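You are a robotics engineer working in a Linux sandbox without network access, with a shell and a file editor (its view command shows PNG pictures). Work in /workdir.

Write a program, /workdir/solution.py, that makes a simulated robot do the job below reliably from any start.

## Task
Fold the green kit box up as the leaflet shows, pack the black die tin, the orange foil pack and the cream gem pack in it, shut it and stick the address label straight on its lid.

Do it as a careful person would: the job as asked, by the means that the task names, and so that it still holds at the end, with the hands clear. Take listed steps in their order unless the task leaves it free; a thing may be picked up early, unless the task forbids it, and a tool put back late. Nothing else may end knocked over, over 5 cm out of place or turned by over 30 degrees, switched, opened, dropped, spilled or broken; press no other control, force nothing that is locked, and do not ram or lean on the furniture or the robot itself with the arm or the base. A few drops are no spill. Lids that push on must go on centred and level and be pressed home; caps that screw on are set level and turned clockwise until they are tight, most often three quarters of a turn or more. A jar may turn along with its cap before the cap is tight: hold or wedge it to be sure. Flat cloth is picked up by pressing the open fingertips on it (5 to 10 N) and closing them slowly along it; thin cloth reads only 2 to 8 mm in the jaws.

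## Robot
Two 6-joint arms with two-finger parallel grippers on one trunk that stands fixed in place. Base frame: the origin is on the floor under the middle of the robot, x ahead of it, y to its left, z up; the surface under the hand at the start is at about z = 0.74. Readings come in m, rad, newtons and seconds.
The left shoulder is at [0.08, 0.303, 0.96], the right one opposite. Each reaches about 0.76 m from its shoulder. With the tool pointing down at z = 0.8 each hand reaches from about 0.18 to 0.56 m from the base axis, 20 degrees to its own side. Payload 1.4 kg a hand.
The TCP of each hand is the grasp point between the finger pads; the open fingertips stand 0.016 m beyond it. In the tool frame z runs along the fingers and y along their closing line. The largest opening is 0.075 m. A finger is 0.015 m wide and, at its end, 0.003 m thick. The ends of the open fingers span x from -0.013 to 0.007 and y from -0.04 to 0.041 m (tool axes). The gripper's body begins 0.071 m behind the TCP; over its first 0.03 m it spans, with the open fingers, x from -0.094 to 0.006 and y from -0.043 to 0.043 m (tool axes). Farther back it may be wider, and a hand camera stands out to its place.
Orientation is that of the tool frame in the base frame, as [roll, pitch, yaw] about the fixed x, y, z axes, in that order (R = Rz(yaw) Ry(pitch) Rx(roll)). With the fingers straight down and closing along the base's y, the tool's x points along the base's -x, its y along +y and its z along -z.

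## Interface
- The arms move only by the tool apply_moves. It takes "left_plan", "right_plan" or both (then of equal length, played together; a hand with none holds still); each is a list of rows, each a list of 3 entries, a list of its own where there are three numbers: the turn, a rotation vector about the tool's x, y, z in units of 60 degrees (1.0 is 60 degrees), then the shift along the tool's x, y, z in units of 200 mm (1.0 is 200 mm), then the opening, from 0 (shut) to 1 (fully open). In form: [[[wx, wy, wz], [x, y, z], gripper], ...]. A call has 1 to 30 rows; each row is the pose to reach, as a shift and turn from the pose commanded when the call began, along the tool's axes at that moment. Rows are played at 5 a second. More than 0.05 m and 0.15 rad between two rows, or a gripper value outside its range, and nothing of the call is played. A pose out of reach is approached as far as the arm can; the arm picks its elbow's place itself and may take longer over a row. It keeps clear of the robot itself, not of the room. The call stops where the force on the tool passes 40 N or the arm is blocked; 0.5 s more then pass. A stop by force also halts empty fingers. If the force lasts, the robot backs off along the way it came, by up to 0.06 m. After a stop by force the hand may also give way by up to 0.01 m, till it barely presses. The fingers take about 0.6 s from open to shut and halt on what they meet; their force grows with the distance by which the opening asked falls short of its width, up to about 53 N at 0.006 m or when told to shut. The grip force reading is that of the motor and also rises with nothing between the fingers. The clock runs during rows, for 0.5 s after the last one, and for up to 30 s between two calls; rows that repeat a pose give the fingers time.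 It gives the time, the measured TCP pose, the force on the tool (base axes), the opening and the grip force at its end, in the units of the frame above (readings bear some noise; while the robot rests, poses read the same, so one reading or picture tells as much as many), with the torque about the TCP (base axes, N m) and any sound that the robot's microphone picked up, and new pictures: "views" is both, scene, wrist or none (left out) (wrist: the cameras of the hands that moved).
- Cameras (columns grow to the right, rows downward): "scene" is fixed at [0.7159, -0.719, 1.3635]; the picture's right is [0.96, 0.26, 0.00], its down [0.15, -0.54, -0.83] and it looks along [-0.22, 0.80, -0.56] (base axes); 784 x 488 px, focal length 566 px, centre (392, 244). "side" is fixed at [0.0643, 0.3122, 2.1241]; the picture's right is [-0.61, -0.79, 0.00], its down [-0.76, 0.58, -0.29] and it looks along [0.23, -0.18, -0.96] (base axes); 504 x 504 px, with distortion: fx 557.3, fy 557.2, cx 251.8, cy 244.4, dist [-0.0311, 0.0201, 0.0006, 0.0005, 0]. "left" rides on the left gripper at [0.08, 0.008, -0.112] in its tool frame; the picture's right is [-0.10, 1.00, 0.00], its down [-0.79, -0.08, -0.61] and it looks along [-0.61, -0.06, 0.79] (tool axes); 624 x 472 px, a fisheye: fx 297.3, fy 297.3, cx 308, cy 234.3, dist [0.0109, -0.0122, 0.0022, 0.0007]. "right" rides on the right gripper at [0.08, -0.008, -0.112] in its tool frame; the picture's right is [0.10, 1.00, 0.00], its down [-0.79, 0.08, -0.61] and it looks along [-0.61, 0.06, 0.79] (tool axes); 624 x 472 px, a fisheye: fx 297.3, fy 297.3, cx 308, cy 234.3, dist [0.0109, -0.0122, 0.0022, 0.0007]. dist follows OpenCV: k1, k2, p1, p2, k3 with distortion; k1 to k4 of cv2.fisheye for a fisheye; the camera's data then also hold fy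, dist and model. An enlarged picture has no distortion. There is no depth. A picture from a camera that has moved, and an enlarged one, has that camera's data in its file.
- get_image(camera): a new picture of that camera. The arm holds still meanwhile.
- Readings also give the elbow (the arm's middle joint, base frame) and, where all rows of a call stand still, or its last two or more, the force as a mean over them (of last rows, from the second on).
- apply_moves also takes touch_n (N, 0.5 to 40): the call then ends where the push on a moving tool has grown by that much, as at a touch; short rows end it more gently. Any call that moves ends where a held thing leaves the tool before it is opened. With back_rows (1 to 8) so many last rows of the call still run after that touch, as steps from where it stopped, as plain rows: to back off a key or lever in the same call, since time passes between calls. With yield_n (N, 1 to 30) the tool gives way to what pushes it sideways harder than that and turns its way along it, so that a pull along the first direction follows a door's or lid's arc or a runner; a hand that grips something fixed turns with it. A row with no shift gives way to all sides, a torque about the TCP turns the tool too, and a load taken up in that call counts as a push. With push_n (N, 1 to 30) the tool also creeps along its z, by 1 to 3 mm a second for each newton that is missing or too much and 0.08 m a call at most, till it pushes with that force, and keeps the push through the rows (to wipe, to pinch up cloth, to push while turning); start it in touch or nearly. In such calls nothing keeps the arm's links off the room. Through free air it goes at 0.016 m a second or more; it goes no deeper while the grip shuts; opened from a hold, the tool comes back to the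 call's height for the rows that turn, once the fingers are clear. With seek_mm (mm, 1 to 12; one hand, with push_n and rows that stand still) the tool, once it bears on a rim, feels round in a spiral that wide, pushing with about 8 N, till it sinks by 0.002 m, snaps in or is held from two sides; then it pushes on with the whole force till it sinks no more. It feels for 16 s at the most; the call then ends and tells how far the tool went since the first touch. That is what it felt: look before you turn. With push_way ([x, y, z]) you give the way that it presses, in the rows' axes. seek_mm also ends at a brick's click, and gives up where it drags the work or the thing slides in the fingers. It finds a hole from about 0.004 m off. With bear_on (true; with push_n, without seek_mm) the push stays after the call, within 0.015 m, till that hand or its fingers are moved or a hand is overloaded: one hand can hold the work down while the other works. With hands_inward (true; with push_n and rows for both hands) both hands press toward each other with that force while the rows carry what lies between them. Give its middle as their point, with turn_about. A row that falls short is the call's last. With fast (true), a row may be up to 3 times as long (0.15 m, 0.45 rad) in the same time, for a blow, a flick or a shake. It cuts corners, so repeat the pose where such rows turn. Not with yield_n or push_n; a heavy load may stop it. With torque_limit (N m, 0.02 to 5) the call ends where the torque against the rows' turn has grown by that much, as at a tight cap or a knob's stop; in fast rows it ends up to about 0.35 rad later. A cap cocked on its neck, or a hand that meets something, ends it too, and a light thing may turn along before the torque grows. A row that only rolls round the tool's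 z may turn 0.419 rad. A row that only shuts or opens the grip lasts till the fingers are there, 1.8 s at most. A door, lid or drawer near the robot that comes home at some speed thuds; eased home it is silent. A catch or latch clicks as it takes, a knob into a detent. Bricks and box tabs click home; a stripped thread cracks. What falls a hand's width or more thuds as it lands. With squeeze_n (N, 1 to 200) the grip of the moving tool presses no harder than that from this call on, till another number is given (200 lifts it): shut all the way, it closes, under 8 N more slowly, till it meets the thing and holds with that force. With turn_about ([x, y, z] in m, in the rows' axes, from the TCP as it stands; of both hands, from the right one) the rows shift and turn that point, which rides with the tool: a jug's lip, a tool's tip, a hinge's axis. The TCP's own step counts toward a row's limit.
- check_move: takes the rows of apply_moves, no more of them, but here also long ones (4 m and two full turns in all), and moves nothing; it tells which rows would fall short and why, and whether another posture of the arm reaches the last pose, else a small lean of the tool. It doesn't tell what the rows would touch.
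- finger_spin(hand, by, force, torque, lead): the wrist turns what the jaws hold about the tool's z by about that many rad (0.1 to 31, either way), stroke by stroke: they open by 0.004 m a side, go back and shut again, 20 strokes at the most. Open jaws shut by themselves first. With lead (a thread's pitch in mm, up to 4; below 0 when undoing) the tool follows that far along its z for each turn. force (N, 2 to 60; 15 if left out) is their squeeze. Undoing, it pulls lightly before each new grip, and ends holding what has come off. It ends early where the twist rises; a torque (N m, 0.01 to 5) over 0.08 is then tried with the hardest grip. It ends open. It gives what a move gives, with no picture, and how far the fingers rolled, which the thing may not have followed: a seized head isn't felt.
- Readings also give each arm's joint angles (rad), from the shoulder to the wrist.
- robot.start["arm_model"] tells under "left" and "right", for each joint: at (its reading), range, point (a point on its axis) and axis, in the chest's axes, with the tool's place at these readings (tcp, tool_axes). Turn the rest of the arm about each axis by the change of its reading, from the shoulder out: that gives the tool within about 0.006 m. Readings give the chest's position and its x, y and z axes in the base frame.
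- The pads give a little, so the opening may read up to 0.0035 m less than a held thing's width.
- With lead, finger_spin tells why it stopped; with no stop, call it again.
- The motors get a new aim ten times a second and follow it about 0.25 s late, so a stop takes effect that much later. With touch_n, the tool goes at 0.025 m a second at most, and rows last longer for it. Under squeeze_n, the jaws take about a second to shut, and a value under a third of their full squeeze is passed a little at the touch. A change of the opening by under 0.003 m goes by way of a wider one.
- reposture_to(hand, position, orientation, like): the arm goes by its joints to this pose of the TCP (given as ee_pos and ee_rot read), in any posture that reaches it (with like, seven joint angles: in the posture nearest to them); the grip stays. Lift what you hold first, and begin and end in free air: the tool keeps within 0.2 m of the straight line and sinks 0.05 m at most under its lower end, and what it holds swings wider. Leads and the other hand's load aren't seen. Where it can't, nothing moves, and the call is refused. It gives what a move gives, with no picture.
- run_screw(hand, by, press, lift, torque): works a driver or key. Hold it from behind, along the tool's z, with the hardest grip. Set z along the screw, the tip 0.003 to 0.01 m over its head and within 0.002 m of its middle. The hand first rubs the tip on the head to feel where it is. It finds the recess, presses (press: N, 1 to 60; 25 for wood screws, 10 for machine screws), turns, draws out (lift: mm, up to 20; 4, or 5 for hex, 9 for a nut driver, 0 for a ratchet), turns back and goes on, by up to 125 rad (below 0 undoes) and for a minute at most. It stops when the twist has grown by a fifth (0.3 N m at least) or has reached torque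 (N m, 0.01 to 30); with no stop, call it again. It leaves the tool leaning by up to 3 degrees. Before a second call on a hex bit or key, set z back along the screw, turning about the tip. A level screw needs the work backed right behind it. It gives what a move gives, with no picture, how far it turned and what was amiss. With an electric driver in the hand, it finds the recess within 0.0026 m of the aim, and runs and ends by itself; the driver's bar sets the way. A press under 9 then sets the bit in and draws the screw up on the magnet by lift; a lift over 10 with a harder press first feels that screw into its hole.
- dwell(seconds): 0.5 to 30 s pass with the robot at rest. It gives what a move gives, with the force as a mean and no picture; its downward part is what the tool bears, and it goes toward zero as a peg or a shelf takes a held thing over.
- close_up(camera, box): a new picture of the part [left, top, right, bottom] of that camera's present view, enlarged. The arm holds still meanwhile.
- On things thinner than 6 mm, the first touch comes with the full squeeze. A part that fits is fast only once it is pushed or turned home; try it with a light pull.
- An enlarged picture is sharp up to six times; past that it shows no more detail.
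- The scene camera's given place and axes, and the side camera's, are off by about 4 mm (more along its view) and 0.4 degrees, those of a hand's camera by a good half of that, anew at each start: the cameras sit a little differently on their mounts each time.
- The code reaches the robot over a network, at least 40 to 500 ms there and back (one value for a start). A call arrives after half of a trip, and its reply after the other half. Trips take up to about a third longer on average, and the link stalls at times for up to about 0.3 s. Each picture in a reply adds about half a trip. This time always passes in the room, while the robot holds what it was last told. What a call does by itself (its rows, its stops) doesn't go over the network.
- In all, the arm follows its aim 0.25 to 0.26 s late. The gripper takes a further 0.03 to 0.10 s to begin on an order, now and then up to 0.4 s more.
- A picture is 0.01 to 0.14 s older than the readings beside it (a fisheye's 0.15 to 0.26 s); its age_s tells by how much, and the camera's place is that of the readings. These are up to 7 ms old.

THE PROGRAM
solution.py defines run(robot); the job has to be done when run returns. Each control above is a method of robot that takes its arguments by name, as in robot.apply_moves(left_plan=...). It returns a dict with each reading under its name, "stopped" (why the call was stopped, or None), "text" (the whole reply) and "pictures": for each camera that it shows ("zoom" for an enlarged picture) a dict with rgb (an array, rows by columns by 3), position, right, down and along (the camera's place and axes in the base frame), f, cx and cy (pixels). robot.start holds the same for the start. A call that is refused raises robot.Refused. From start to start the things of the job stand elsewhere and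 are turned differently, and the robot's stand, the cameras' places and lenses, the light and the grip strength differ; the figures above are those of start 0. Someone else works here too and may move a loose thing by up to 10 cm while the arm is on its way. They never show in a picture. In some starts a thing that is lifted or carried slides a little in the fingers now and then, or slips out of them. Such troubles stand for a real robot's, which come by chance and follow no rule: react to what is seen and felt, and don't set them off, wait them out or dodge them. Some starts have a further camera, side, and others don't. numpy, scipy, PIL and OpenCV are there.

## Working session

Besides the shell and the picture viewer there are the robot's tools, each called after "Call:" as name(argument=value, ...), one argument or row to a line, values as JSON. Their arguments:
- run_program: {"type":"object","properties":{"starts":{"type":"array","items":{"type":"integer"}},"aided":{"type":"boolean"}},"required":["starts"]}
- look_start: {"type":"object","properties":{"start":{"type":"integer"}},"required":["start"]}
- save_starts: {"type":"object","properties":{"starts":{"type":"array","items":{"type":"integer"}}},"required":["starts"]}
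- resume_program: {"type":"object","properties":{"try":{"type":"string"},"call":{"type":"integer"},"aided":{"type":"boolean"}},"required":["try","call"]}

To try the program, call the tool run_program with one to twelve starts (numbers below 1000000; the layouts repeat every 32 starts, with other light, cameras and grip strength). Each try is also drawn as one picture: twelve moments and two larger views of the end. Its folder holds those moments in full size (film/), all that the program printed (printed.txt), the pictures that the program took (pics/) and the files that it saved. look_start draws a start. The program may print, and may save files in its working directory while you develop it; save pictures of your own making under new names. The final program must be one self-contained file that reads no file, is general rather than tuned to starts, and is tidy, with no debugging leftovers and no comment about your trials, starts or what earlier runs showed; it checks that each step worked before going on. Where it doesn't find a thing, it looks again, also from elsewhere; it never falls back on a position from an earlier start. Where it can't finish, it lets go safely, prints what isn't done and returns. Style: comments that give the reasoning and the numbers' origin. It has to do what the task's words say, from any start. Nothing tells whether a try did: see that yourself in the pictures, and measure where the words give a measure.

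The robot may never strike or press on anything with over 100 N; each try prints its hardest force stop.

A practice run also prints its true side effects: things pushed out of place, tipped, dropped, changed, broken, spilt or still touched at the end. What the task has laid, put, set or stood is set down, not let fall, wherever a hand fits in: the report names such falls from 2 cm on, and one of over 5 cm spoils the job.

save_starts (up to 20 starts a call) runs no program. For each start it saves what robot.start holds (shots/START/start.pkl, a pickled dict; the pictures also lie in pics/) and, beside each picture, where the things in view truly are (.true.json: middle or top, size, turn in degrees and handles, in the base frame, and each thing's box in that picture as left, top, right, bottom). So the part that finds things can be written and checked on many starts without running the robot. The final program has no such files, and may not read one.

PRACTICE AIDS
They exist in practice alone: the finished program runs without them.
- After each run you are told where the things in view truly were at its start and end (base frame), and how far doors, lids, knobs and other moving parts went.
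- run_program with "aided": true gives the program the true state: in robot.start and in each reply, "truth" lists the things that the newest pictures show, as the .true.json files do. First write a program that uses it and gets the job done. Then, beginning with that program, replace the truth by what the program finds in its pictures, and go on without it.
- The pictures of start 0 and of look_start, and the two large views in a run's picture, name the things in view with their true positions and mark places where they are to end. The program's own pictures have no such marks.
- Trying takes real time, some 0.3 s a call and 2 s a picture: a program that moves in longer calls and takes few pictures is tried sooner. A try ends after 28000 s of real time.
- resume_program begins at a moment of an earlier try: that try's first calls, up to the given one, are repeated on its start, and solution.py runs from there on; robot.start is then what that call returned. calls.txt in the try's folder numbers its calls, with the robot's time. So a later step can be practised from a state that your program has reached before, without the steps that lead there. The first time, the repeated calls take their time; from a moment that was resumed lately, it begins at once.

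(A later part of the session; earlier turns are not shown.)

View /workdir/runs/097_start7/film.png

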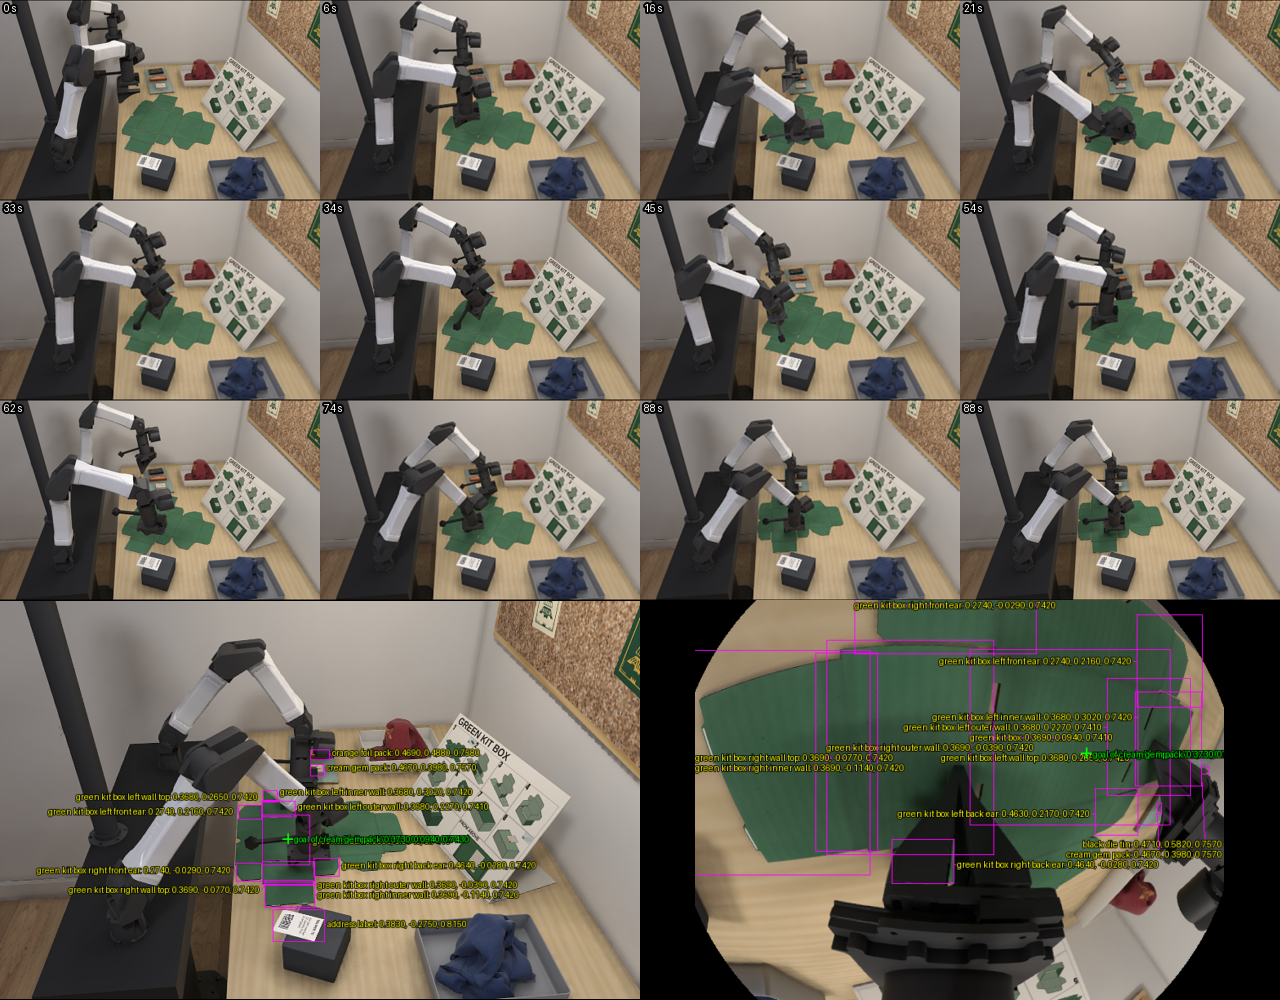

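```bash
cd /workdir; wc src/*; cat src/1_geo.py src/2_arm.py
```

```text
   108    402   2824 src/1_geo.py
   330   2151  16969 src/2_arm.py
   396   2744  21750 src/3_see.py
   376   2568  19596 src/4_job.py
   315   2192  17286 src/5_fold.py
   190   1264  10083 src/6_pack.py
   124    827   6818 src/7_shut.py
   148    910   7411 src/8_label.py
    36    130   1407 src/9_run.py
  2023  13188 104144 total
"""Fold the green kit box, pack its three goods, shut it and label its lid.

Lengths are in mm, angles in degrees and forces in N. The world is the robot's base frame
with z counted from the table top. The box's own frame has its origin in the middle of its
floor, x along its length and y toward its lid; the box is worked with its lid away from the
robot, so that its x points to the robot's right.

The arms are soft and their readings are some degrees off, so the program first measures both
arms against the flat blank. From then on a model of the box, a tree of panels and creases, is
fitted to the pictures after every step: it says where the box has drifted and whether the
step took.
"""
import re

import cv2
import numpy as np

TABLE = 740.0  # height of the table top in the base frame
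X, Y, Z = np.eye(3)


class Unfinished(Exception):
    """A step cannot be done; the text says which."""


class Blocked(Unfinished):
    """A move was stopped by force, or a pose is out of reach."""


class Dropped(Unfinished):
    """What a hand carried has left its fingers."""


# ---------------------------------------------------------------------------- geometry

def sin(angle):
    return np.sin(np.radians(angle))


def cos(angle):
    return np.cos(np.radians(angle))


def atan(y, x):
    return np.degrees(np.arctan2(y, x))


def wrap(angle):
    return (angle + 180) % 360 - 180


def norm(v):
    return np.linalg.norm(v, axis=-1)


def unit(v):
    v = np.asarray(v, float)
    return v / np.maximum(norm(v), 1e-9)[..., None]


def rotation(vector):
    return cv2.Rodrigues(np.radians(np.asarray(vector, float)))[0]


def rotation_vector(matrix):
    return np.degrees(cv2.Rodrigues(np.ascontiguousarray(matrix[:3, :3]))[0].ravel())


def pose(matrix=np.eye(3), place=(0, 0, 0)):
    result = np.eye(4)
    result[:3, :3], result[:3, 3] = matrix, place
    return result


def flat_pose(x, y, yaw, z=0):
    return pose(rotation(Z * yaw), (x, y, z))


def yaw_of(frame):
    return atan(frame[1, 0], frame[0, 0])


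def inverse(frame):
    return pose(frame[:3, :3].T, -frame[:3, :3].T @ frame[:3, 3])


def carry(frame, points):
    return np.asarray(points, float) @ frame[:3, :3].T + frame[:3, 3]


def twist(step, about=np.zeros(3)):
    """The motion that turns by step[:3] about a point and shifts by step[3:]."""
    turn = rotation(step[:3])
    return pose(turn, about - turn @ about + step[3:])


def difference(a, b):
    """The turn and the shift from pose a to pose b, in the axes of a."""
    step = inverse(a) @ b
    return np.r_[rotation_vector(step), step[:3, 3]]


def grid(xs, ys, z=0):
    """Points of a level plane, as a picture with x down its rows and y along them."""
    x, y = np.meshgrid(xs, ys, indexing='ij')
    return np.stack([x, y, np.full(x.shape, z)], -1).astype(float)


# ---------------------------------------------------------------------------- the arms

# The links as robot.start["arm_model"] gives them, with the upper arm upright, the forearm
# level and the fingers down: the step from each joint to the next, and the next one's axis.
LINKS = [((0, 0, 0), Z), ((20, 0, 220), Y), ((0, 0, 264), Y),
         ((245, 0, 60), Y), ((0, 0, -74), X), ((0, 0, 0), Z)]
WRIST = np.array([-44, 0, -166.3])  # where the last two axes meet, in the tool frame
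FLANGE = inverse(pose(np.diag([-1., 1, -1]), WRIST))
# The joints' ranges from that posture, less 2 degrees so that no row ends at a stop.
LOWEST = np.array([-140, -86, -86, -176, -86, -116])
HIGHEST = np.array([140, 116, 83, -4, 86, 116])
# N mm a degree, measured by pressing on the table. The wrist is the soft part: a fingertip
# gives way sideways by 3.5 mm a newton.
STIFFNESS = np.radians([370, 370, 370, 19, 16, 12]) * 1000
TIP = (0, 0, 16)  # the end of the shut fingers, in the tool frame
PALM = (6, 0, -64)  # the edge of the rack between the fingers' roots
JAWS = 75  # the largest opening

# Balls that cover a hand, as x, y, z and radius in the tool frame. They tell what the robot
# hides in a picture. A finger's y counts from its pad.
FINGER_BALLS = np.array([(0, 1, 10, 9), (-7, 3, -3, 15), (-14, 6, -19, 22),
                         (-9, 15, -46, 25), (-42, 12, -44, 22), (-72, 12, -58, 22)], float)
BODY_BALLS = np.array([(-16, 26, -80, 27), (-16, -26, -80, 27), (-70, 26, -80, 30),
                       (-70, -26, -80, 30), (-44, 0, -120, 42), (-44, 0, -170, 48),
                       (20, 0, -128, 17), (52, 0, -128, 17), (94, 0, -126, 32)], float)

# What separates an arm's readings from the truth, and how large each part may be expected to
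# be: the joints' zeros, their sag per N m, their play, the turn and shift of the arm's foot
# and those of its camera's mount (the last from the task's "good half" of 0.4 deg and 4 mm).
ZEROS, SAG, PLAY, FOOT, MOUNT = (slice(i, i + 6) for i in range(0, 30, 6))
ERROR_SIZES = np.repeat([2, 2, 0.3, 0.3, 0.3, 0.3, 0.4, 4, 0.2, 2], 3)


def camera_pose(picture):
    axes = np.array([picture[axis] for axis in ('right', 'down', 'along')]).T
    return pose(rotation(rotation_vector(axes)), np.array(picture['position']) * 1000 - Z * TABLE)


class Goal:
    """A true tool pose with an opening, and the force that a point of the tool is to exert."""

    def __init__(self, tool, width=None, force=(0, 0, 0), point=TIP):
        self.tool, self.width = tool, width
        self.force, self.point = np.array(force, float), np.array(point, float)

    def but(self, **changes):
        return Goal(**{**vars(self), **changes})

    def shifted(self, shift):
        return self.but(tool=pose(place=shift) @ self.tool)

    def backed(self, distance):
        return self.shifted(-self.tool[:3, 2] * distance)

    def toward(self, other, part):
        step = difference(self.tool, other.tool) * part
        share = part if self.force.any() and other.force.any() else float(other.force.any())
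        return Goal(self.tool @ twist(step), self.width + (other.width - self.width) * part,
                    self.force + (other.force - self.force) * part,
                    self.point + (other.point - self.point) * share)


class Arm:
    """One arm: its kinematics, its errors, its last readings and what it was last told."""

    def __init__(self, name, reply):
        self.name = name
        self.side = 1 if name == 'right' else -1  # its side along the box's x
        self.foot = np.array([60, -300 * self.side, 0.])
        self.errors = np.zeros(len(ERROR_SIZES))
        self.read(reply)
        self.mount = inverse(self.reading) @ camera_pose(reply['pictures'][name])
        self.settle()

    def read(self, reply):
        roll, pitch, yaw = np.degrees(reply[self.name + '_ee_rot'])
        self.reading = pose(rotation(Z * yaw) @ rotation(Y * pitch) @ rotation(X * roll),
                            np.array(reply[self.name + '_ee_pos']) * 1000 - Z * TABLE)
        self.width = reply[self.name + '_width'] * 1000
        self.force = np.array(reply[self.name + '_wrist_force'])

    def settle(self):
        """At the start and after a stop the robot's command is about where the tool stands."""
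        width = self.goal.width if hasattr(self, 'goal') else min(self.width, JAWS)
        self.command, self.goal, self.synced = self.reading, Goal(self.tool, width), False

    @property
    def tool(self):
        return self.truth(self.reading)

    def chain(self, joints):
        """The tool's pose, and each joint's place and axis."""
        turn, place, places, axes = np.eye(3), self.foot, [], []
        for (step, axis), angle in zip(LINKS, joints):
            place = place + turn @ step
            places.append(place)
            axes.append(turn @ axis)
            turn = turn @ rotation(axis * angle)
        return pose(turn, place) @ FLANGE, np.array(places), np.array(axes)

    def joints(self, tool):
        """The joint angles for a tool pose, and by how much it is out of reach (0 if not)."""
        wrist = carry(tool, WRIST) - self.foot
        swing = atan(wrist[1], wrist[0])
        fingers = rotation(-Z * swing) @ tool[:3, 2]
        pitch, yaw = atan(-fingers[0], -fingers[2]), np.degrees(np.arcsin(fingers[1].clip(-1, 1)))
        (out, _, up), (_, _, upper), (ahead, _, crank), (_, _, drop) = (s for s, _ in LINKS[1:5])
        x = np.hypot(*wrist[:2]) - out - drop * sin(pitch)
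        z = wrist[2] - up - drop * cos(pitch)
        fore = np.hypot(ahead, crank)
        span = (x * x + z * z - upper ** 2 - fore ** 2) / (2 * upper * fore)
        bend = np.degrees(np.arccos(np.clip(span, -1, 1)))
        shoulder = atan(x, z) - atan(fore * sin(bend), upper + fore * cos(bend))
        elbow = bend - atan(ahead, crank)
        hand = rotation(Z * swing) @ rotation(Y * pitch) @ rotation(X * yaw)
        roll = yaw_of(hand.T @ tool[:3, :3] @ FLANGE[:3, :3].T)
        joints = np.array([swing, shoulder, elbow, pitch - shoulder - elbow, yaw, roll])
        excess = np.maximum(0, np.maximum(LOWEST - joints, joints - HIGHEST)).sum()
        # Near full stretch the tool ends centimetres off its command, and with the fourth joint
        # near its stop that begins sooner.
        return joints, excess + 100 * max(0, span - 0.92) + max(0, min(joints[3] + 11, -elbow - 36))

    def posture(self, reading):
        """The joint angles at a reading, and the torques of the arm's own weight in N m."""
        joints = self.joints(reading)[0]
        tool, places, axes = self.chain(joints)
        # Rough masses of a light arm, each with the last joint that carries it. The fitted
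        # sag takes up their scale.
        masses = [((places[1] + places[2]) / 2, 0.6, 1), (places[2], 0.6, 1),
                  ((places[2] + places[3]) / 2, 0.5, 2), (places[3], 0.45, 2),
                  (places[4], 0.8, 3), (carry(tool, (-30, 0, -90)), 0.6, 5)]
        torques = np.zeros(6)
        for place, mass, last in masses:
            lever = place - places
            turning = axes[:, 1] * lever[:, 0] - axes[:, 0] * lever[:, 1]
            torques[:last + 1] += 0.00981 * mass * turning[:last + 1]
        return joints, torques

    def bent(self, posture, errors):
        """The true tool pose in a posture."""
        joints, torques = posture
        joints = (joints + errors[ZEROS] + errors[SAG] * torques
                  + errors[PLAY] * np.tanh(torques / 0.1))
        return twist(errors[FOOT], self.foot + Z * 180) @ self.chain(joints)[0]

    def truth(self, reading):
        return self.bent(self.posture(reading), self.errors)

    def reading_for(self, tool):
        """What the arm reads when its tool truly has this pose."""
        reading = tool
        for _ in range(3):
            posture = self.posture(reading)
            reading = tool @ inverse(self.bent(posture, self.errors)) @ self.chain(posture[0])[0]
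        return reading

    def reaches(self, *goals, spare=0):
        """Whether these goals are in reach, with so many degrees to spare in each joint."""
        postures = (self.joints(self.reading_for(goal.tool)) for goal in goals)
        return all(excess == 0 and np.minimum(joints - LOWEST, HIGHEST - joints).min() >= spare
                   for joints, excess in postures)

    def between(self, start, end, part):
        """A goal on the way. The last joint cannot turn right round, so wide turns go by the joints."""
        goal = start.toward(end, part)
        first, last = self.joints(start.tool)[0], self.joints(end.tool)[0]
        if abs(first[5] - last[5]) > 120 and part < 1:
            goal.tool[:3, :3] = self.chain(first + (last - first) * part)[0][:3, :3]
        return goal

    def command_for(self, goal):
        """The pose to command for a goal: corrected, within reach, and set off by its force."""
        reading = self.reading_for(goal.tool)
        point = carry(reading, goal.point)
        joints, excess = self.joints(reading)
        # At the edge of its reach the tool leans about its working point, by 25 degrees at most.
        across = rotation(Z * joints[0]) @ Y
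        for _ in range(25):
            if excess == 0:
                break
            leans = [twist(np.r_[way * axis, 0, 0, 0], point) @ reading
                     for axis in (across, Z) for way in (1, -1)]
            reading = min(leans, key=lambda lean: self.joints(lean)[1])
            joints, excess = self.joints(reading)
        if excess:
            raise Blocked(f'the {self.name} arm does not reach {point.round()}')
        # The joints are springs: a force comes from commanding each one past its place.
        _, places, axes = self.chain(joints)
        torques = (axes * np.cross(point - places, goal.force)).sum(1)
        return self.chain(np.clip(joints + torques / STIFFNESS, LOWEST - 1, HIGHEST + 1))[0]

    def balls(self, goal=None):
        """Centres and radii of balls that cover the arm, as it stands or at a goal."""
        tool, width = (goal.tool, goal.width) if goal else (self.tool, self.width)
        finger = FINGER_BALLS + (0, width / 2, 0, 0)
        hand = np.vstack([finger, finger * (1, -1, 1, 1), BODY_BALLS])
        _, places, axes = self.chain(self.joints(self.reading_for(tool))[0])
        links = [places[i] + (places[i + 1] - places[i]) * part
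                 for i in (1, 2) for part in np.linspace(0, 1, 6)]
        links = np.array(links + [places[4] + axes[4] * 66])  # and the wrist's motor
        return (np.vstack([carry(tool, hand[:, :3]), links]),
                np.r_[hand[:, 3], np.full(len(links), 55)])


class Rig:
    """Both arms, moved together through goals in true poses."""

    def __init__(self, robot):
        self.robot = robot
        self.left, self.right = Arm('left', robot.start), Arm('right', robot.start)
        self.arms = (self.left, self.right)
        self.scene_error = np.eye(4)
        self.clicks, self.still = 0, True
        self.carriers = {'left': self.left, 'right': self.right, 'scene': None}
        self.gains = {camera: View(robot.start['pictures'][camera], self, arm, 1).cast()
                      for camera, arm in self.carriers.items()}

    def other(self, arm):
        return self.left if arm is self.right else self.right

    def call(self, control, **arguments):
        reply = getattr(self.robot, control)(**arguments)
        self.still = control == 'dwell'
        for arm in self.arms:
            arm.read(reply)
        heard = re.search(r'heard:(.*)', reply['text'])
        self.clicks += heard[1].count('click') if heard else 0
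        return reply

    def wait(self, seconds):
        self.call('dwell', seconds=seconds)

    def rows(self, paths, step):
        """Cut paths into rows that the robot takes: for each its leg, goals and commands."""
        goals = {arm: arm.goal for arm in paths}
        rows = [(0, goals, {arm: arm.command for arm in paths})]
        for leg in range(max(map(len, paths.values()))):
            ends = {arm: path[min(leg, len(path) - 1)] for arm, path in paths.items()}
            ends = {arm: end if end.width is not None else end.but(width=goals[arm].width)
                    for arm, end in ends.items()}
            gaps = [difference(goals[arm].tool, ends[arm].tool) for arm in paths]
            count = max(max(norm(gap[3:]) / step, norm(gap[:3]) / 7.5) for gap in gaps)
            parts = list(np.linspace(0, 1, max(1, int(np.ceil(count - 1e-6))) + 1)[1:])
            done = 0
            while parts:
                between = {arm: arm.between(goals[arm], ends[arm], parts[0]) for arm in paths}
                commands = {arm: arm.command_for(between[arm]) for arm in paths}
                gaps = [difference(rows[-1][2][arm], commands[arm]) for arm in paths]
                # A row may span 50 mm and 8.6 degrees; a change of force counts toward that.
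                if all(norm(gap[3:]) < 49 and norm(gap[:3]) < 8.5 for gap in gaps):
                    rows.append((leg, between, commands))
                    done = parts.pop(0)
                elif parts[0] - done > 1e-3:
                    parts.insert(0, (done + parts[0]) / 2)
                else:
                    raise Blocked('a path leaves the reach of its arm')
            goals = ends
        return rows[1:]

    def play(self, rows, options):
        """Play rows; if the robot stops, give the reason and the leg that it was on."""
        for first in range(0, len(rows), 30):
            batch, plans = rows[first:first + 30], {}
            for _, goals, commands in batch:
                for arm, command in commands.items():
                    step = difference(arm.command, command)
                    plans.setdefault(arm.name + '_plan', []).append(
                        [(step[:3] / 60).tolist(), (step[3:] / 200).tolist(),
                         float(np.clip(goals[arm].width / JAWS, 0, 1))])
            reply = self.call('apply_moves', **plans, **options)
            row = re.search(r'in row (\d+)', reply['text']) if reply['stopped'] else None
            leg, goals, commands = batch[min(int(row[1]), len(batch)) - 1 if row else -1]
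            for arm in commands:
                arm.goal, arm.command = goals[arm], commands[arm]
            if reply['stopped']:
                for arm in self.arms:
                    arm.settle()
                return reply['stopped'], leg
            # The robot keeps clear of itself by falling short of a row. A little does no harm.
            for arm in commands:
                short = re.search(arm.name + ' hand out of reach.*', reply['text'])
                if short and re.search(rf'\b{len(batch)}\b[^.\d]', short[0]):
                    arm.command, arm.synced = arm.reading, False
                    if norm(difference(arm.tool, arm.goal.tool)[3:]) > 15:
                        arm.settle()
                        return short[0], leg
        return None, None

    def go(self, paths, step=40, rest=0, carrying=False, **options):
        """Move arms along their lists of goals, by step mm a row, then rest for some rows."""
        holding = {arm: [arm.goal] for arm in self.arms if arm not in paths}
        for _ in range(4):
            rows = self.rows(paths, step)
            stop, leg = self.play(rows + rows[-1:] * rest, options)
            if stop is None:
                return
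            if 'left the tool' not in stop:
                break
            if carrying:
                raise Dropped(stop)
            # Card that slides out of the jaws also ends a call. Go on from there, and renew
            # the push of the other hand, which any stop takes away.
            paths = {**{arm: path[min(leg, len(path) - 1):] for arm, path in paths.items()},
                     **holding}
        raise Blocked(stop)

    def sync(self, arm):
        """In free air, command a pose outright, since rows only count from the last command."""
        if arm.synced:
            return
        matrix, place = arm.command[:3, :3], (arm.command[:3, 3] + Z * TABLE) / 1000
        angles = [atan(matrix[2, 1], matrix[2, 2]), -np.degrees(np.arcsin(matrix[2, 0])),
                  yaw_of(matrix)]
        try:
            reply = self.call('reposture_to', hand=arm.name, position=place.tolist(),
                              orientation=np.radians(angles).tolist())
        except self.robot.Refused:
            return
        arm.synced = not reply['stopped']

    def view(self, camera):
        if not self.still:  # a picture is older than its readings, so let the arms come to rest
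            self.wait(0.5)
        picture = self.robot.get_image(camera=camera)['pictures'][camera]
        arm = self.carriers[camera]
        if arm:  # a picture comes without readings, but its camera's place is one
            arm.reading = camera_pose(picture) @ inverse(arm.mount)
        return View(picture, self, arm, self.gains[camera])
```

```bash
cd /workdir; cat src/4_job.py
```

```text
# ---------------------------------------------------------------------------- the job

# A crease keeps about 0.6 of what it is bent beyond 10 degrees, so a panel that is to stand
# upright is folded over to 150 or so. It resists with about 1.8 N mm for each mm of its length.
CREASE = 1.8
NEAR = -Y  # toward the robot, in the box's frame
WORK = flat_pose(400, 0, -90)  # about where the box is worked
HEART = np.array([0, 60, 0])  # the middle of the smallest circle round the blank
CELL = 4  # of the map of the table
TRUNK = 110  # the front of the robot's trunk
FEEDER = np.array([120, 118, 75])
LYING = np.array([0, 0, 1, 1, 1, 0])  # the ways in which a thing on the table can move


def aim(frame, place, lean=(0, 0), camera=NEAR, width=0, point=TIP, force=(0, 0, 0)):
    """The goal that puts a point of the tool at a place in a frame.

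    The fingers point down, but the wrist leans toward the frame's x and y by the two angles
    of lean. The hand's camera is on the given side, and the jaws close across that way.
    """
    camera, lean = unit(camera), np.r_[lean, 0]
    across = np.cross(Z, camera)
    turn = (frame[:3, :3] @ rotation(-camera * (lean @ across)) @ rotation(across * (lean @ camera))
            @ np.array([camera, -across, -Z]).T)
    return Goal(pose(turn, carry(frame, place) - turn @ point), width, frame[:3, :3] @ force, point)


def fingertip(camera, way, width, x=0):
    """The end of that finger which lies on the given side."""
    return x, -np.sign(np.cross(Z, camera) @ way) * (width / 2 + 1), TIP[2]


def resistance(angle, span, lever):
    """The force that bends a crease of this length, at a lever; it is elastic up to 10 degrees."""
    return CREASE * span / lever * np.clip(angle / 10, 0, 1)


class Station:
    """The arms and the box, with the moves and looks that all steps use."""

    def __init__(self, robot):
        self.rig, self.box = Rig(robot), kit_box()
        self.left, self.right = self.rig.arms
        self.angles = self.box.angles
        self.label = address_label()

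    def go(self, paths, **options):
        self.rig.go(paths, **options)

    def arm(self, side):
        return self.right if side > 0 else self.left

    def at(self, *arguments, **named):
        return aim(self.box.place, *arguments, **named)

    def panel(self, name, angles):
        """Where a panel lies in the box's frame at the given crease angles."""
        return self.box.folded(angles)[name]

    def miss(self, arm):
        """How far a hand's working point is from its goal, in the box's axes."""
        return (carry(arm.tool, arm.goal.point) - carry(arm.goal.tool, arm.goal.point)) @ self.box.place[:3, :3]

    @staticmethod
    def over(goal, height=110):
        """The goal lifted clear of the walls and the feeder, which stand 75 mm high."""
        return goal.but(force=(0, 0, 0)).shifted(Z * max(0, height - carry(goal.tool, TIP)[2]))

    def travel(self, arm, goal, height=110):
        return [self.over(arm.goal, height), self.over(goal, height), goal]

    def aside(self, arm, x=205, y=-35, z=130):
        """Out of the other hand's way, with the box in view."""
        return self.at((arm.side * x, y, z), (arm.side * 10, 0))

    def clears_wall(self, arm, goal):
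        centres, radii = arm.balls(goal)
        return (centres[:, 1] + radii).max() < self.wall

    def overlook(self, arm, spot, height=135):
        """A look at a spot of the table, which is to lie between the camera and the fingers.

        For a far spot the hand leans, since an arm near full stretch is unsteady.
        """
        way = np.r_[spot[:2], 0] - arm.foot
        out, lean = unit(way), np.interp(norm(way), (320, 520), (0, 30))
        for far in np.arange(min(norm(way) + 60, 370 + 3 * lean), 200, -15):
            goal = aim(np.eye(4), arm.foot + out * far + Z * height, -out[:2] * lean, -out)
            if self.clears_wall(arm, goal):
                return goal
            lean = min(30, lean + 5)
        return self.aside(arm)

    def park(self, *arms, **place):
        paths = {}
        for arm in arms:  # the hand turns only once it is out beside the lid
            high, end = self.over(arm.goal), self.aside(arm, **place)
            paths[arm] = [high, high.shifted(0.8 * (carry(end.tool, TIP) - carry(high.tool, TIP))), end]
        self.go(paths, rest=1)
        for arm in arms:
            self.rig.sync(arm)

    def pinch(self, arm, goal, gap=30, height=110, back=35):
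        """Slide the open jaws over a panel and shut them on it."""
        wide = goal.but(width=gap)
        self.go({arm: self.travel(arm, wide.backed(back), height) + [wide]})
        self.go({arm: [goal.but(width=0)]}, squeeze_n=200)
        if not 1 < arm.width < 5:  # 3 mm card reads a little over 2
            raise Blocked(f'the {arm.name} jaws did not shut on card')

    def press(self, arm, goal, force, give=0, **options):
        """Press down at a goal. Each mm of error in height would add 3 N, so feel for it first."""
        self.go({arm: [goal.shifted(Z * 3), goal.but(force=-Z * min(force, 12))]}, step=4, **options)
        felt = carry(arm.tool, goal.point)[2] - carry(goal.tool, goal.point)[2]
        goal = goal.shifted(Z * (np.clip(felt, -6, 6) - give))
        self.go({arm: [goal.but(force=-Z * (force + 12) / 2), goal.but(force=-Z * force)]}, **options)

    def release(self, arm, gap=22, back=45):
        wide = arm.goal.but(width=gap, force=(0, 0, 0))
        self.go({arm: [wide, wide, wide.backed(back)]}, squeeze_n=200)

    def views(self):
        return [self.rig.view(camera) for camera in ('left', 'right', 'scene')]

    def look(self, moved=None):
        """Fit the box to new pictures; moved gives creases that have turned, and about how far."""
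        self.track(self.views(), moved or {})

    def rest(self, moved=None):
        self.park(*self.rig.arms)
        self.look(moved)

    def track(self, views, moved):
        self.angles.update(moved)
        # Panels that lie low keep their angles; standing ones get nudged and creep.
        low = {name: frame[2, 2] > cos(25) and abs(frame[2, 3]) < 60
               for name, frame in self.box.folded(self.angles).items()}
        doubts = {name: 10 if name in moved else 0.3 if low[name] else 3 for name in self.angles}
        # First the place, from the panels that have not moved; then crease by crease outward.
        box, loose = self.box, LYING * (0, 0, 3, 8, 8, 0)
        unknown = [name for name in box.names if name in moved and 'top' not in name]
        steady, before = ~box.riding(unknown), box.place
        share, place = box.fit(views, loose, reaches=(14, 8, 5), only=steady)[0], box.place
        if share < 0.4:  # it has been pushed, or someone has moved it
            box.place = before
            box.search(views, 130, range(-40, 41, 4), 5)
            if box.fit(views, loose, reaches=(14, 8, 5), only=steady)[0] < share:
                box.place = place
        while unknown:
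            name = unknown.pop(0)
            choices = [{name: angle} for angle in range(-48 if 'ear' in name else -8, 126, 4)]
            if 'inner' in name:  # a wall's top is too narrow to be found, so it bends along
                choices = [{name: angle, name.replace('inner wall', 'wall top'): max(0, angle - 20) * 9 / 7}
                           for angle in np.r_[0:20:4, 20:96:2]]
            expected = {crease: self.angles[crease] for crease in choices[0]}
            box.scan(views, [expected] + choices, box.riding([name]))
        return box.fit(views, loose, doubts, (8, 5, 3, 2))

    def until(self, done, step, what, tries=3):
        """Repeat a step till the pictures show that it took."""
        for _ in range(tries):
            if done():
                return
            try:
                step()
            except Blocked:
                self.back_off()
                self.look(dict(self.angles))
        if not done():
            raise Unfinished(what)

    def back_off(self):
        """Let go of any card and draw both hands back the way they point."""
        for arm in self.rig.arms:
            if carry(arm.tool, TIP)[2] < 110:
                self.release(arm, max(arm.width, 22), 40)
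        self.park(*self.rig.arms)


class Survey(Station):
    """Measuring the arms, mapping the table and bringing the blank to where it is worked."""

    # Looks at the blank, in WORK and mirrored for the left arm: the fingertips' place, the lean
    # and the camera's side. They span the postures that the folding uses.
    LOOKS = [((200, -60, 200), (10, 0), (0, -1)), ((130, -40, 130), (25, -10), (0, -1)),
             ((150, -20, 130), (50, 0), (0, -1)), ((200, 60, 140), (35, -35), (0, -1)),
             ((120, 0, 150), (20, -25), (0, -1)), ((150, 40, 190), (25, -20), (1, -1)),
             ((130, 30, 150), (50, -25), (1, 0)), ((130, -40, 150), (35, -10), (1, 0)),
             ((140, 0, 170), (8, 0), (1, 0)), ((180, -80, 170), (0, 10), (0, -1)),
             ((240, -20, 190), (10, -10), (-1, -2))]

    def survey(self):
        for _ in range(3):
            views, scenes = [], []
            for k, ((x, y, z), (out, away), (side, ahead)) in enumerate(self.LOOKS):
                self.go({arm: [aim(WORK, (arm.side * x, y, z), (arm.side * out, away),
                                   (arm.side * side, ahead, 0))] for arm in self.rig.arms}, rest=3)
                for arm in self.rig.arms:
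                    self.rig.sync(arm)
                views += [self.rig.view(arm.name) for arm in self.rig.arms]
                if k % 5 == 0:
                    scenes.append(self.rig.view('scene'))
            if self.calibrate(views, scenes):
                self.chart(views)
                return
        raise Unfinished('the blank was not seen well enough to measure the arms')

    def calibrate(self, views, scenes):
        """Find the blank, and the arms' errors that make all pictures of it agree."""
        box = self.box
        box.place = flat_pose(420, 0, 0)
        box.search(scenes + views[:6], 240, range(0, 360, 6), 6)
        for rough in (True, False):
            blank, sights = box.place, []
            for view in views:
                view.camera, view.doubt = view.placed(view.arm.errors), np.repeat([3, 15], 3)
                if rough:  # an unmeasured hand may be 6 degrees off, too far for a fit of edges
                    box.search([view], 72, range(-9, 10, 3), 4)
                    view.camera, box.place = blank @ inverse(box.place) @ view.camera, blank
                share, count, covariance = box.fit([view], np.zeros(6), reaches=(20, 12, 8, 5, 3, 2, 2))
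                if share > 0.6 and count > 80:
                    # The joints' friction leaves about 0.1 degree and 0.4 mm unexplained.
                    spread = covariance[6:, 6:] + np.diag(np.repeat([0.1, 0.4], 3) ** 2)
                    sights.append((view, np.linalg.inv(np.linalg.cholesky(spread))))
                box.place = blank
            if any(sum(view.arm is arm for view, _ in sights) < 7 for arm in self.rig.arms):
                return False
            misfit = self.adjust(sights, blank)
        for view in views:
            view.camera = view.placed(view.arm.errors)
        for view in scenes:
            view.doubt = np.repeat([0.5, 6], 3)
        self.rig.scene_error = max((box.fit([view], np.zeros(6))[1], k, inverse(view.given) @ view.camera)
                                   for k, view in enumerate(scenes))[2]
        for arm in self.rig.arms:
            arm.goal = Goal(arm.truth(arm.command), arm.goal.width)
        return misfit < 2.5  # more means that the blank did not lie still

    def adjust(self, sights, blank):
        """Least squares for both arms' errors and the blank's place; gives the misfit left."""
        sizes = np.r_[ERROR_SIZES, ERROR_SIZES, 10, 30, 30]

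        def unpack(x):
            x = x * sizes
            errors = dict(zip(self.rig.arms, x[:-3].reshape(2, -1)))
            return errors, twist(np.r_[0, 0, x[-3:], 0], blank[:3, 3])

        def misses(x):
            errors, moved = unpack(x)
            result = []
            for view, scale in sights:
                seen, told = moved @ view.camera, view.placed(errors[view.arm])
                result.append(scale @ np.r_[rotation_vector(seen[:3, :3] @ told[:3, :3].T),
                                            seen[:3, 3] - told[:3, 3]])
            return np.array(result)

        x, weights = np.zeros(len(sizes)), np.ones(len(sights))
        for stage in range(6):
            miss = misses(x)
            if stage < 3:
                slopes = np.stack([(misses(x + step) - miss) / 0.01 for step in np.eye(len(x)) * 0.01], -1)
            if stage > 1:
                weights = 1 / (1 + (miss ** 2).mean(1) / 4)
            weighted = slopes * weights[:, None, None]
            x -= np.linalg.solve(np.einsum('vij,vik->jk', weighted, slopes) + np.eye(len(x)),
                                 np.einsum('vij,vi->j', weighted, miss) + x)
        errors, moved = unpack(x)
        for arm in self.rig.arms:
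            arm.errors = errors[arm]
        self.box.place = moved @ blank
        return np.percentile(np.sqrt((misses(x) ** 2).mean(1)), 80)

    def chart(self, views):
        """Map how far each spot of the table is from anything on it, and find the loose things."""
        ground = grid(np.arange(0, 860, CELL), np.arange(-680, 860, CELL))
        seen = bare = light = wood = 0
        for view in views:
            colours, sees = view.colours(ground), view.sees(ground)
            plain = sees & is_wood(colours)
            seen, bare = seen + sees, bare + (plain | sees & is_card(colours))
            wood, light = wood + plain, light + plain * colours[..., 1]
        # A tall thing hides other spots from each side, so a spot is free if a third see it so.
        taken = cv2.medianBlur((bare < 0.35 * seen).astype(np.uint8), 5)
        taken[:230 // CELL] = 0  # beyond the table's near edge there is only the robot's trunk
        taken[:TRUNK // CELL] = 1
        inside, outside = (cv2.distanceTransform(part, cv2.DIST_L2, 3) for part in (taken, 1 - taken))
        self.room = (outside - inside) * CELL
        # The room's wall stands at the table's left end.
        strip = slice(340 // CELL, 560 // CELL)
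        self.wall = ground[0, wood[strip].sum(0) > 0.3 * seen[strip].sum(0), 1].max()
        # The floor is wooden too, but darker: the table's near edge is a step in brightness
        # that runs across at least 200 mm of the middle.
        light = np.where(wood > 3, light / np.maximum(wood, 1), np.nan)[:, abs(ground[0, :, 1]) < 400]
        darker, valid = light[:-8] < 0.85 * light[8:], np.isfinite(light[:-8] + light[8:])
        rows = np.flatnonzero((darker.sum(1) > 0.6 * valid.sum(1)) & (darker.sum(1) > 200 / CELL))
        rows = rows[rows < 420 / CELL]
        self.near_edge = rows.max() * CELL + 8 if len(rows) else 0
        self.label.place = flat_pose(450, -380, -90, FEEDER[2])
        self.label.search([view for view in views if view.arm is self.right], 200, range(-88, 90, 4), 4)
        self.feeder = self.label.place

    def clearance(self, points):
        cells = np.clip((points[..., :2] + (0, 680)) / CELL + 0.5, 0, np.array(self.room.shape) - 1)
        return self.room[cells[..., 0].astype(int), cells[..., 1].astype(int)]

    def crowding(self, places, yaw):
        """By how much the blank, at each of these places, lacks 10 mm of room all round."""
        rim = carry(flat_pose(0, 0, yaw), np.c_[self.box.rim[::2, 1:3], 0 * self.box.rim[::2, 0]])
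        return np.maximum(0, 10 - self.clearance(places[:, None] + rim).min(1))

    def feeder_gap(self, points):
        """How far points are from the feeder, whose middle is 38 mm beyond the label's."""
        return norm(np.maximum(0, abs(carry(inverse(self.feeder), points)[..., :2] - (0, 38)) - FEEDER[:2] / 2))

    def workplace(self):
        """Where the blank is best folded: in reach, with room for the hands at both its ends."""
        places = grid(np.arange(365, 421, 5), np.arange(-120, 121, 5)).reshape(-1, 3)
        # A finger stands 15 mm beyond the left end, beside the low board. At the right end the
        # whole hand has to pass the feeder.
        left = places[:, None] + carry(flat_pose(0, 0, -90), [(-245, y, 0) for y in (-20, 0, 20)])
        right = places[:, None] + carry(flat_pose(0, 0, -90), [(245, y, 0) for y in (-20, 20, 60)])
        gaps = self.feeder_gap(right)
        cost = (self.crowding(places, -90) + 2 * np.maximum(0, 22 - self.clearance(left).min(1))
                + 2 * np.maximum(0, 55 - gaps.min(1)) + 0.2 * np.maximum(0, 105 - gaps.min(1))
                + 2 * np.maximum(0, self.near_edge + 78 - places[:, 0])
                + 1.5 * np.maximum(0, 375 - places[:, 0])
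                + ((places[:, 0] - 388) / 15) ** 2 + ((places[:, 1] + 10) / 40) ** 2)
        return places[cost.argmin()]

    def place_blank(self):
        """Turn the blank's lid away from the robot, at each stage where there is most room."""
        self.target = self.workplace()
        places = grid(np.arange(330, 531, 10), np.arange(-160, 161, 10)).reshape(-1, 3)
        for attempt in range(24):
            here, yaw = self.box.place[:3, 3], yaw_of(self.box.place)
            turn, goal = wrap(-90 - yaw), self.target
            if abs(turn) < 3 and abs(goal - here)[:2].max() < 6:
                return
            if abs(turn) > 25:
                cost = sum(self.crowding(places, yaw + ahead)
                           for ahead in np.linspace(0, np.clip(turn, -45, 45), 5))
                goal = places[(cost + 0.1 * norm(places - here) + 0.1 * norm(places - goal)).argmin()]
                if norm(goal - here) > 35 and attempt < 14:  # first make room for the turn
                    turn = 0
            shift = (goal - here) * min(1, 50 / max(norm(goal - here), 1))
            # The tips slip on the card about as much as the card does on the table.
            self.drag(np.clip(2 * turn, -60, 60), 1.9 * shift)
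            self.find_blank(yaw + np.clip(turn, -30, 30), here + shift)
        raise Unfinished('the blank could not be turned to face the robot')

    def drag(self, turn, shift):
        """Press two fingertips on the flat blank and slide them."""
        middle = pose(WORK[:3, :3], carry(self.box.place, Y * 10))
        shift = WORK[:3, :3].T @ shift
        lean = np.interp(middle[0, 3], (330, 430), (10, -12))  # keeps the cameras off the trunk

        def spot(arm, part):
            return rotation(Z * turn * (part - 0.5)) @ X * arm.side * 115 + shift * part

        def at(arm, part, z, down=0, pull=0):
            way = unit(spot(arm, part + 0.01) - spot(arm, part))
            return aim(middle, spot(arm, part) + Z * z, (arm.side * 20, lean), force=way * pull - Z * down)

        arms = self.rig.arms
        self.go({arm: self.travel(arm, at(arm, 0, 14), 60) for arm in arms})
        self.go({arm: [at(arm, 0, 3), at(arm, 0, 2, 8)] for arm in arms}, step=6)
        self.go({arm: [at(arm, part, 2, 8, 5) for part in np.linspace(0, 1, 7)]
                 + [at(arm, 1, 3, 3), at(arm, 1, 25)] for arm in arms}, step=15)
        self.go({arm: [aim(WORK, (arm.side * 150, -20, 150), (arm.side * 10, 0))] for arm in arms}, rest=1)

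    def find_blank(self, yaw, place):
        views = [self.rig.view(arm.name) for arm in self.rig.arms]
        self.box.place = flat_pose(*place[:2], yaw)
        self.box.search(views, 160, range(-44, 45, 4), 5)
        self.track(views, {})
```

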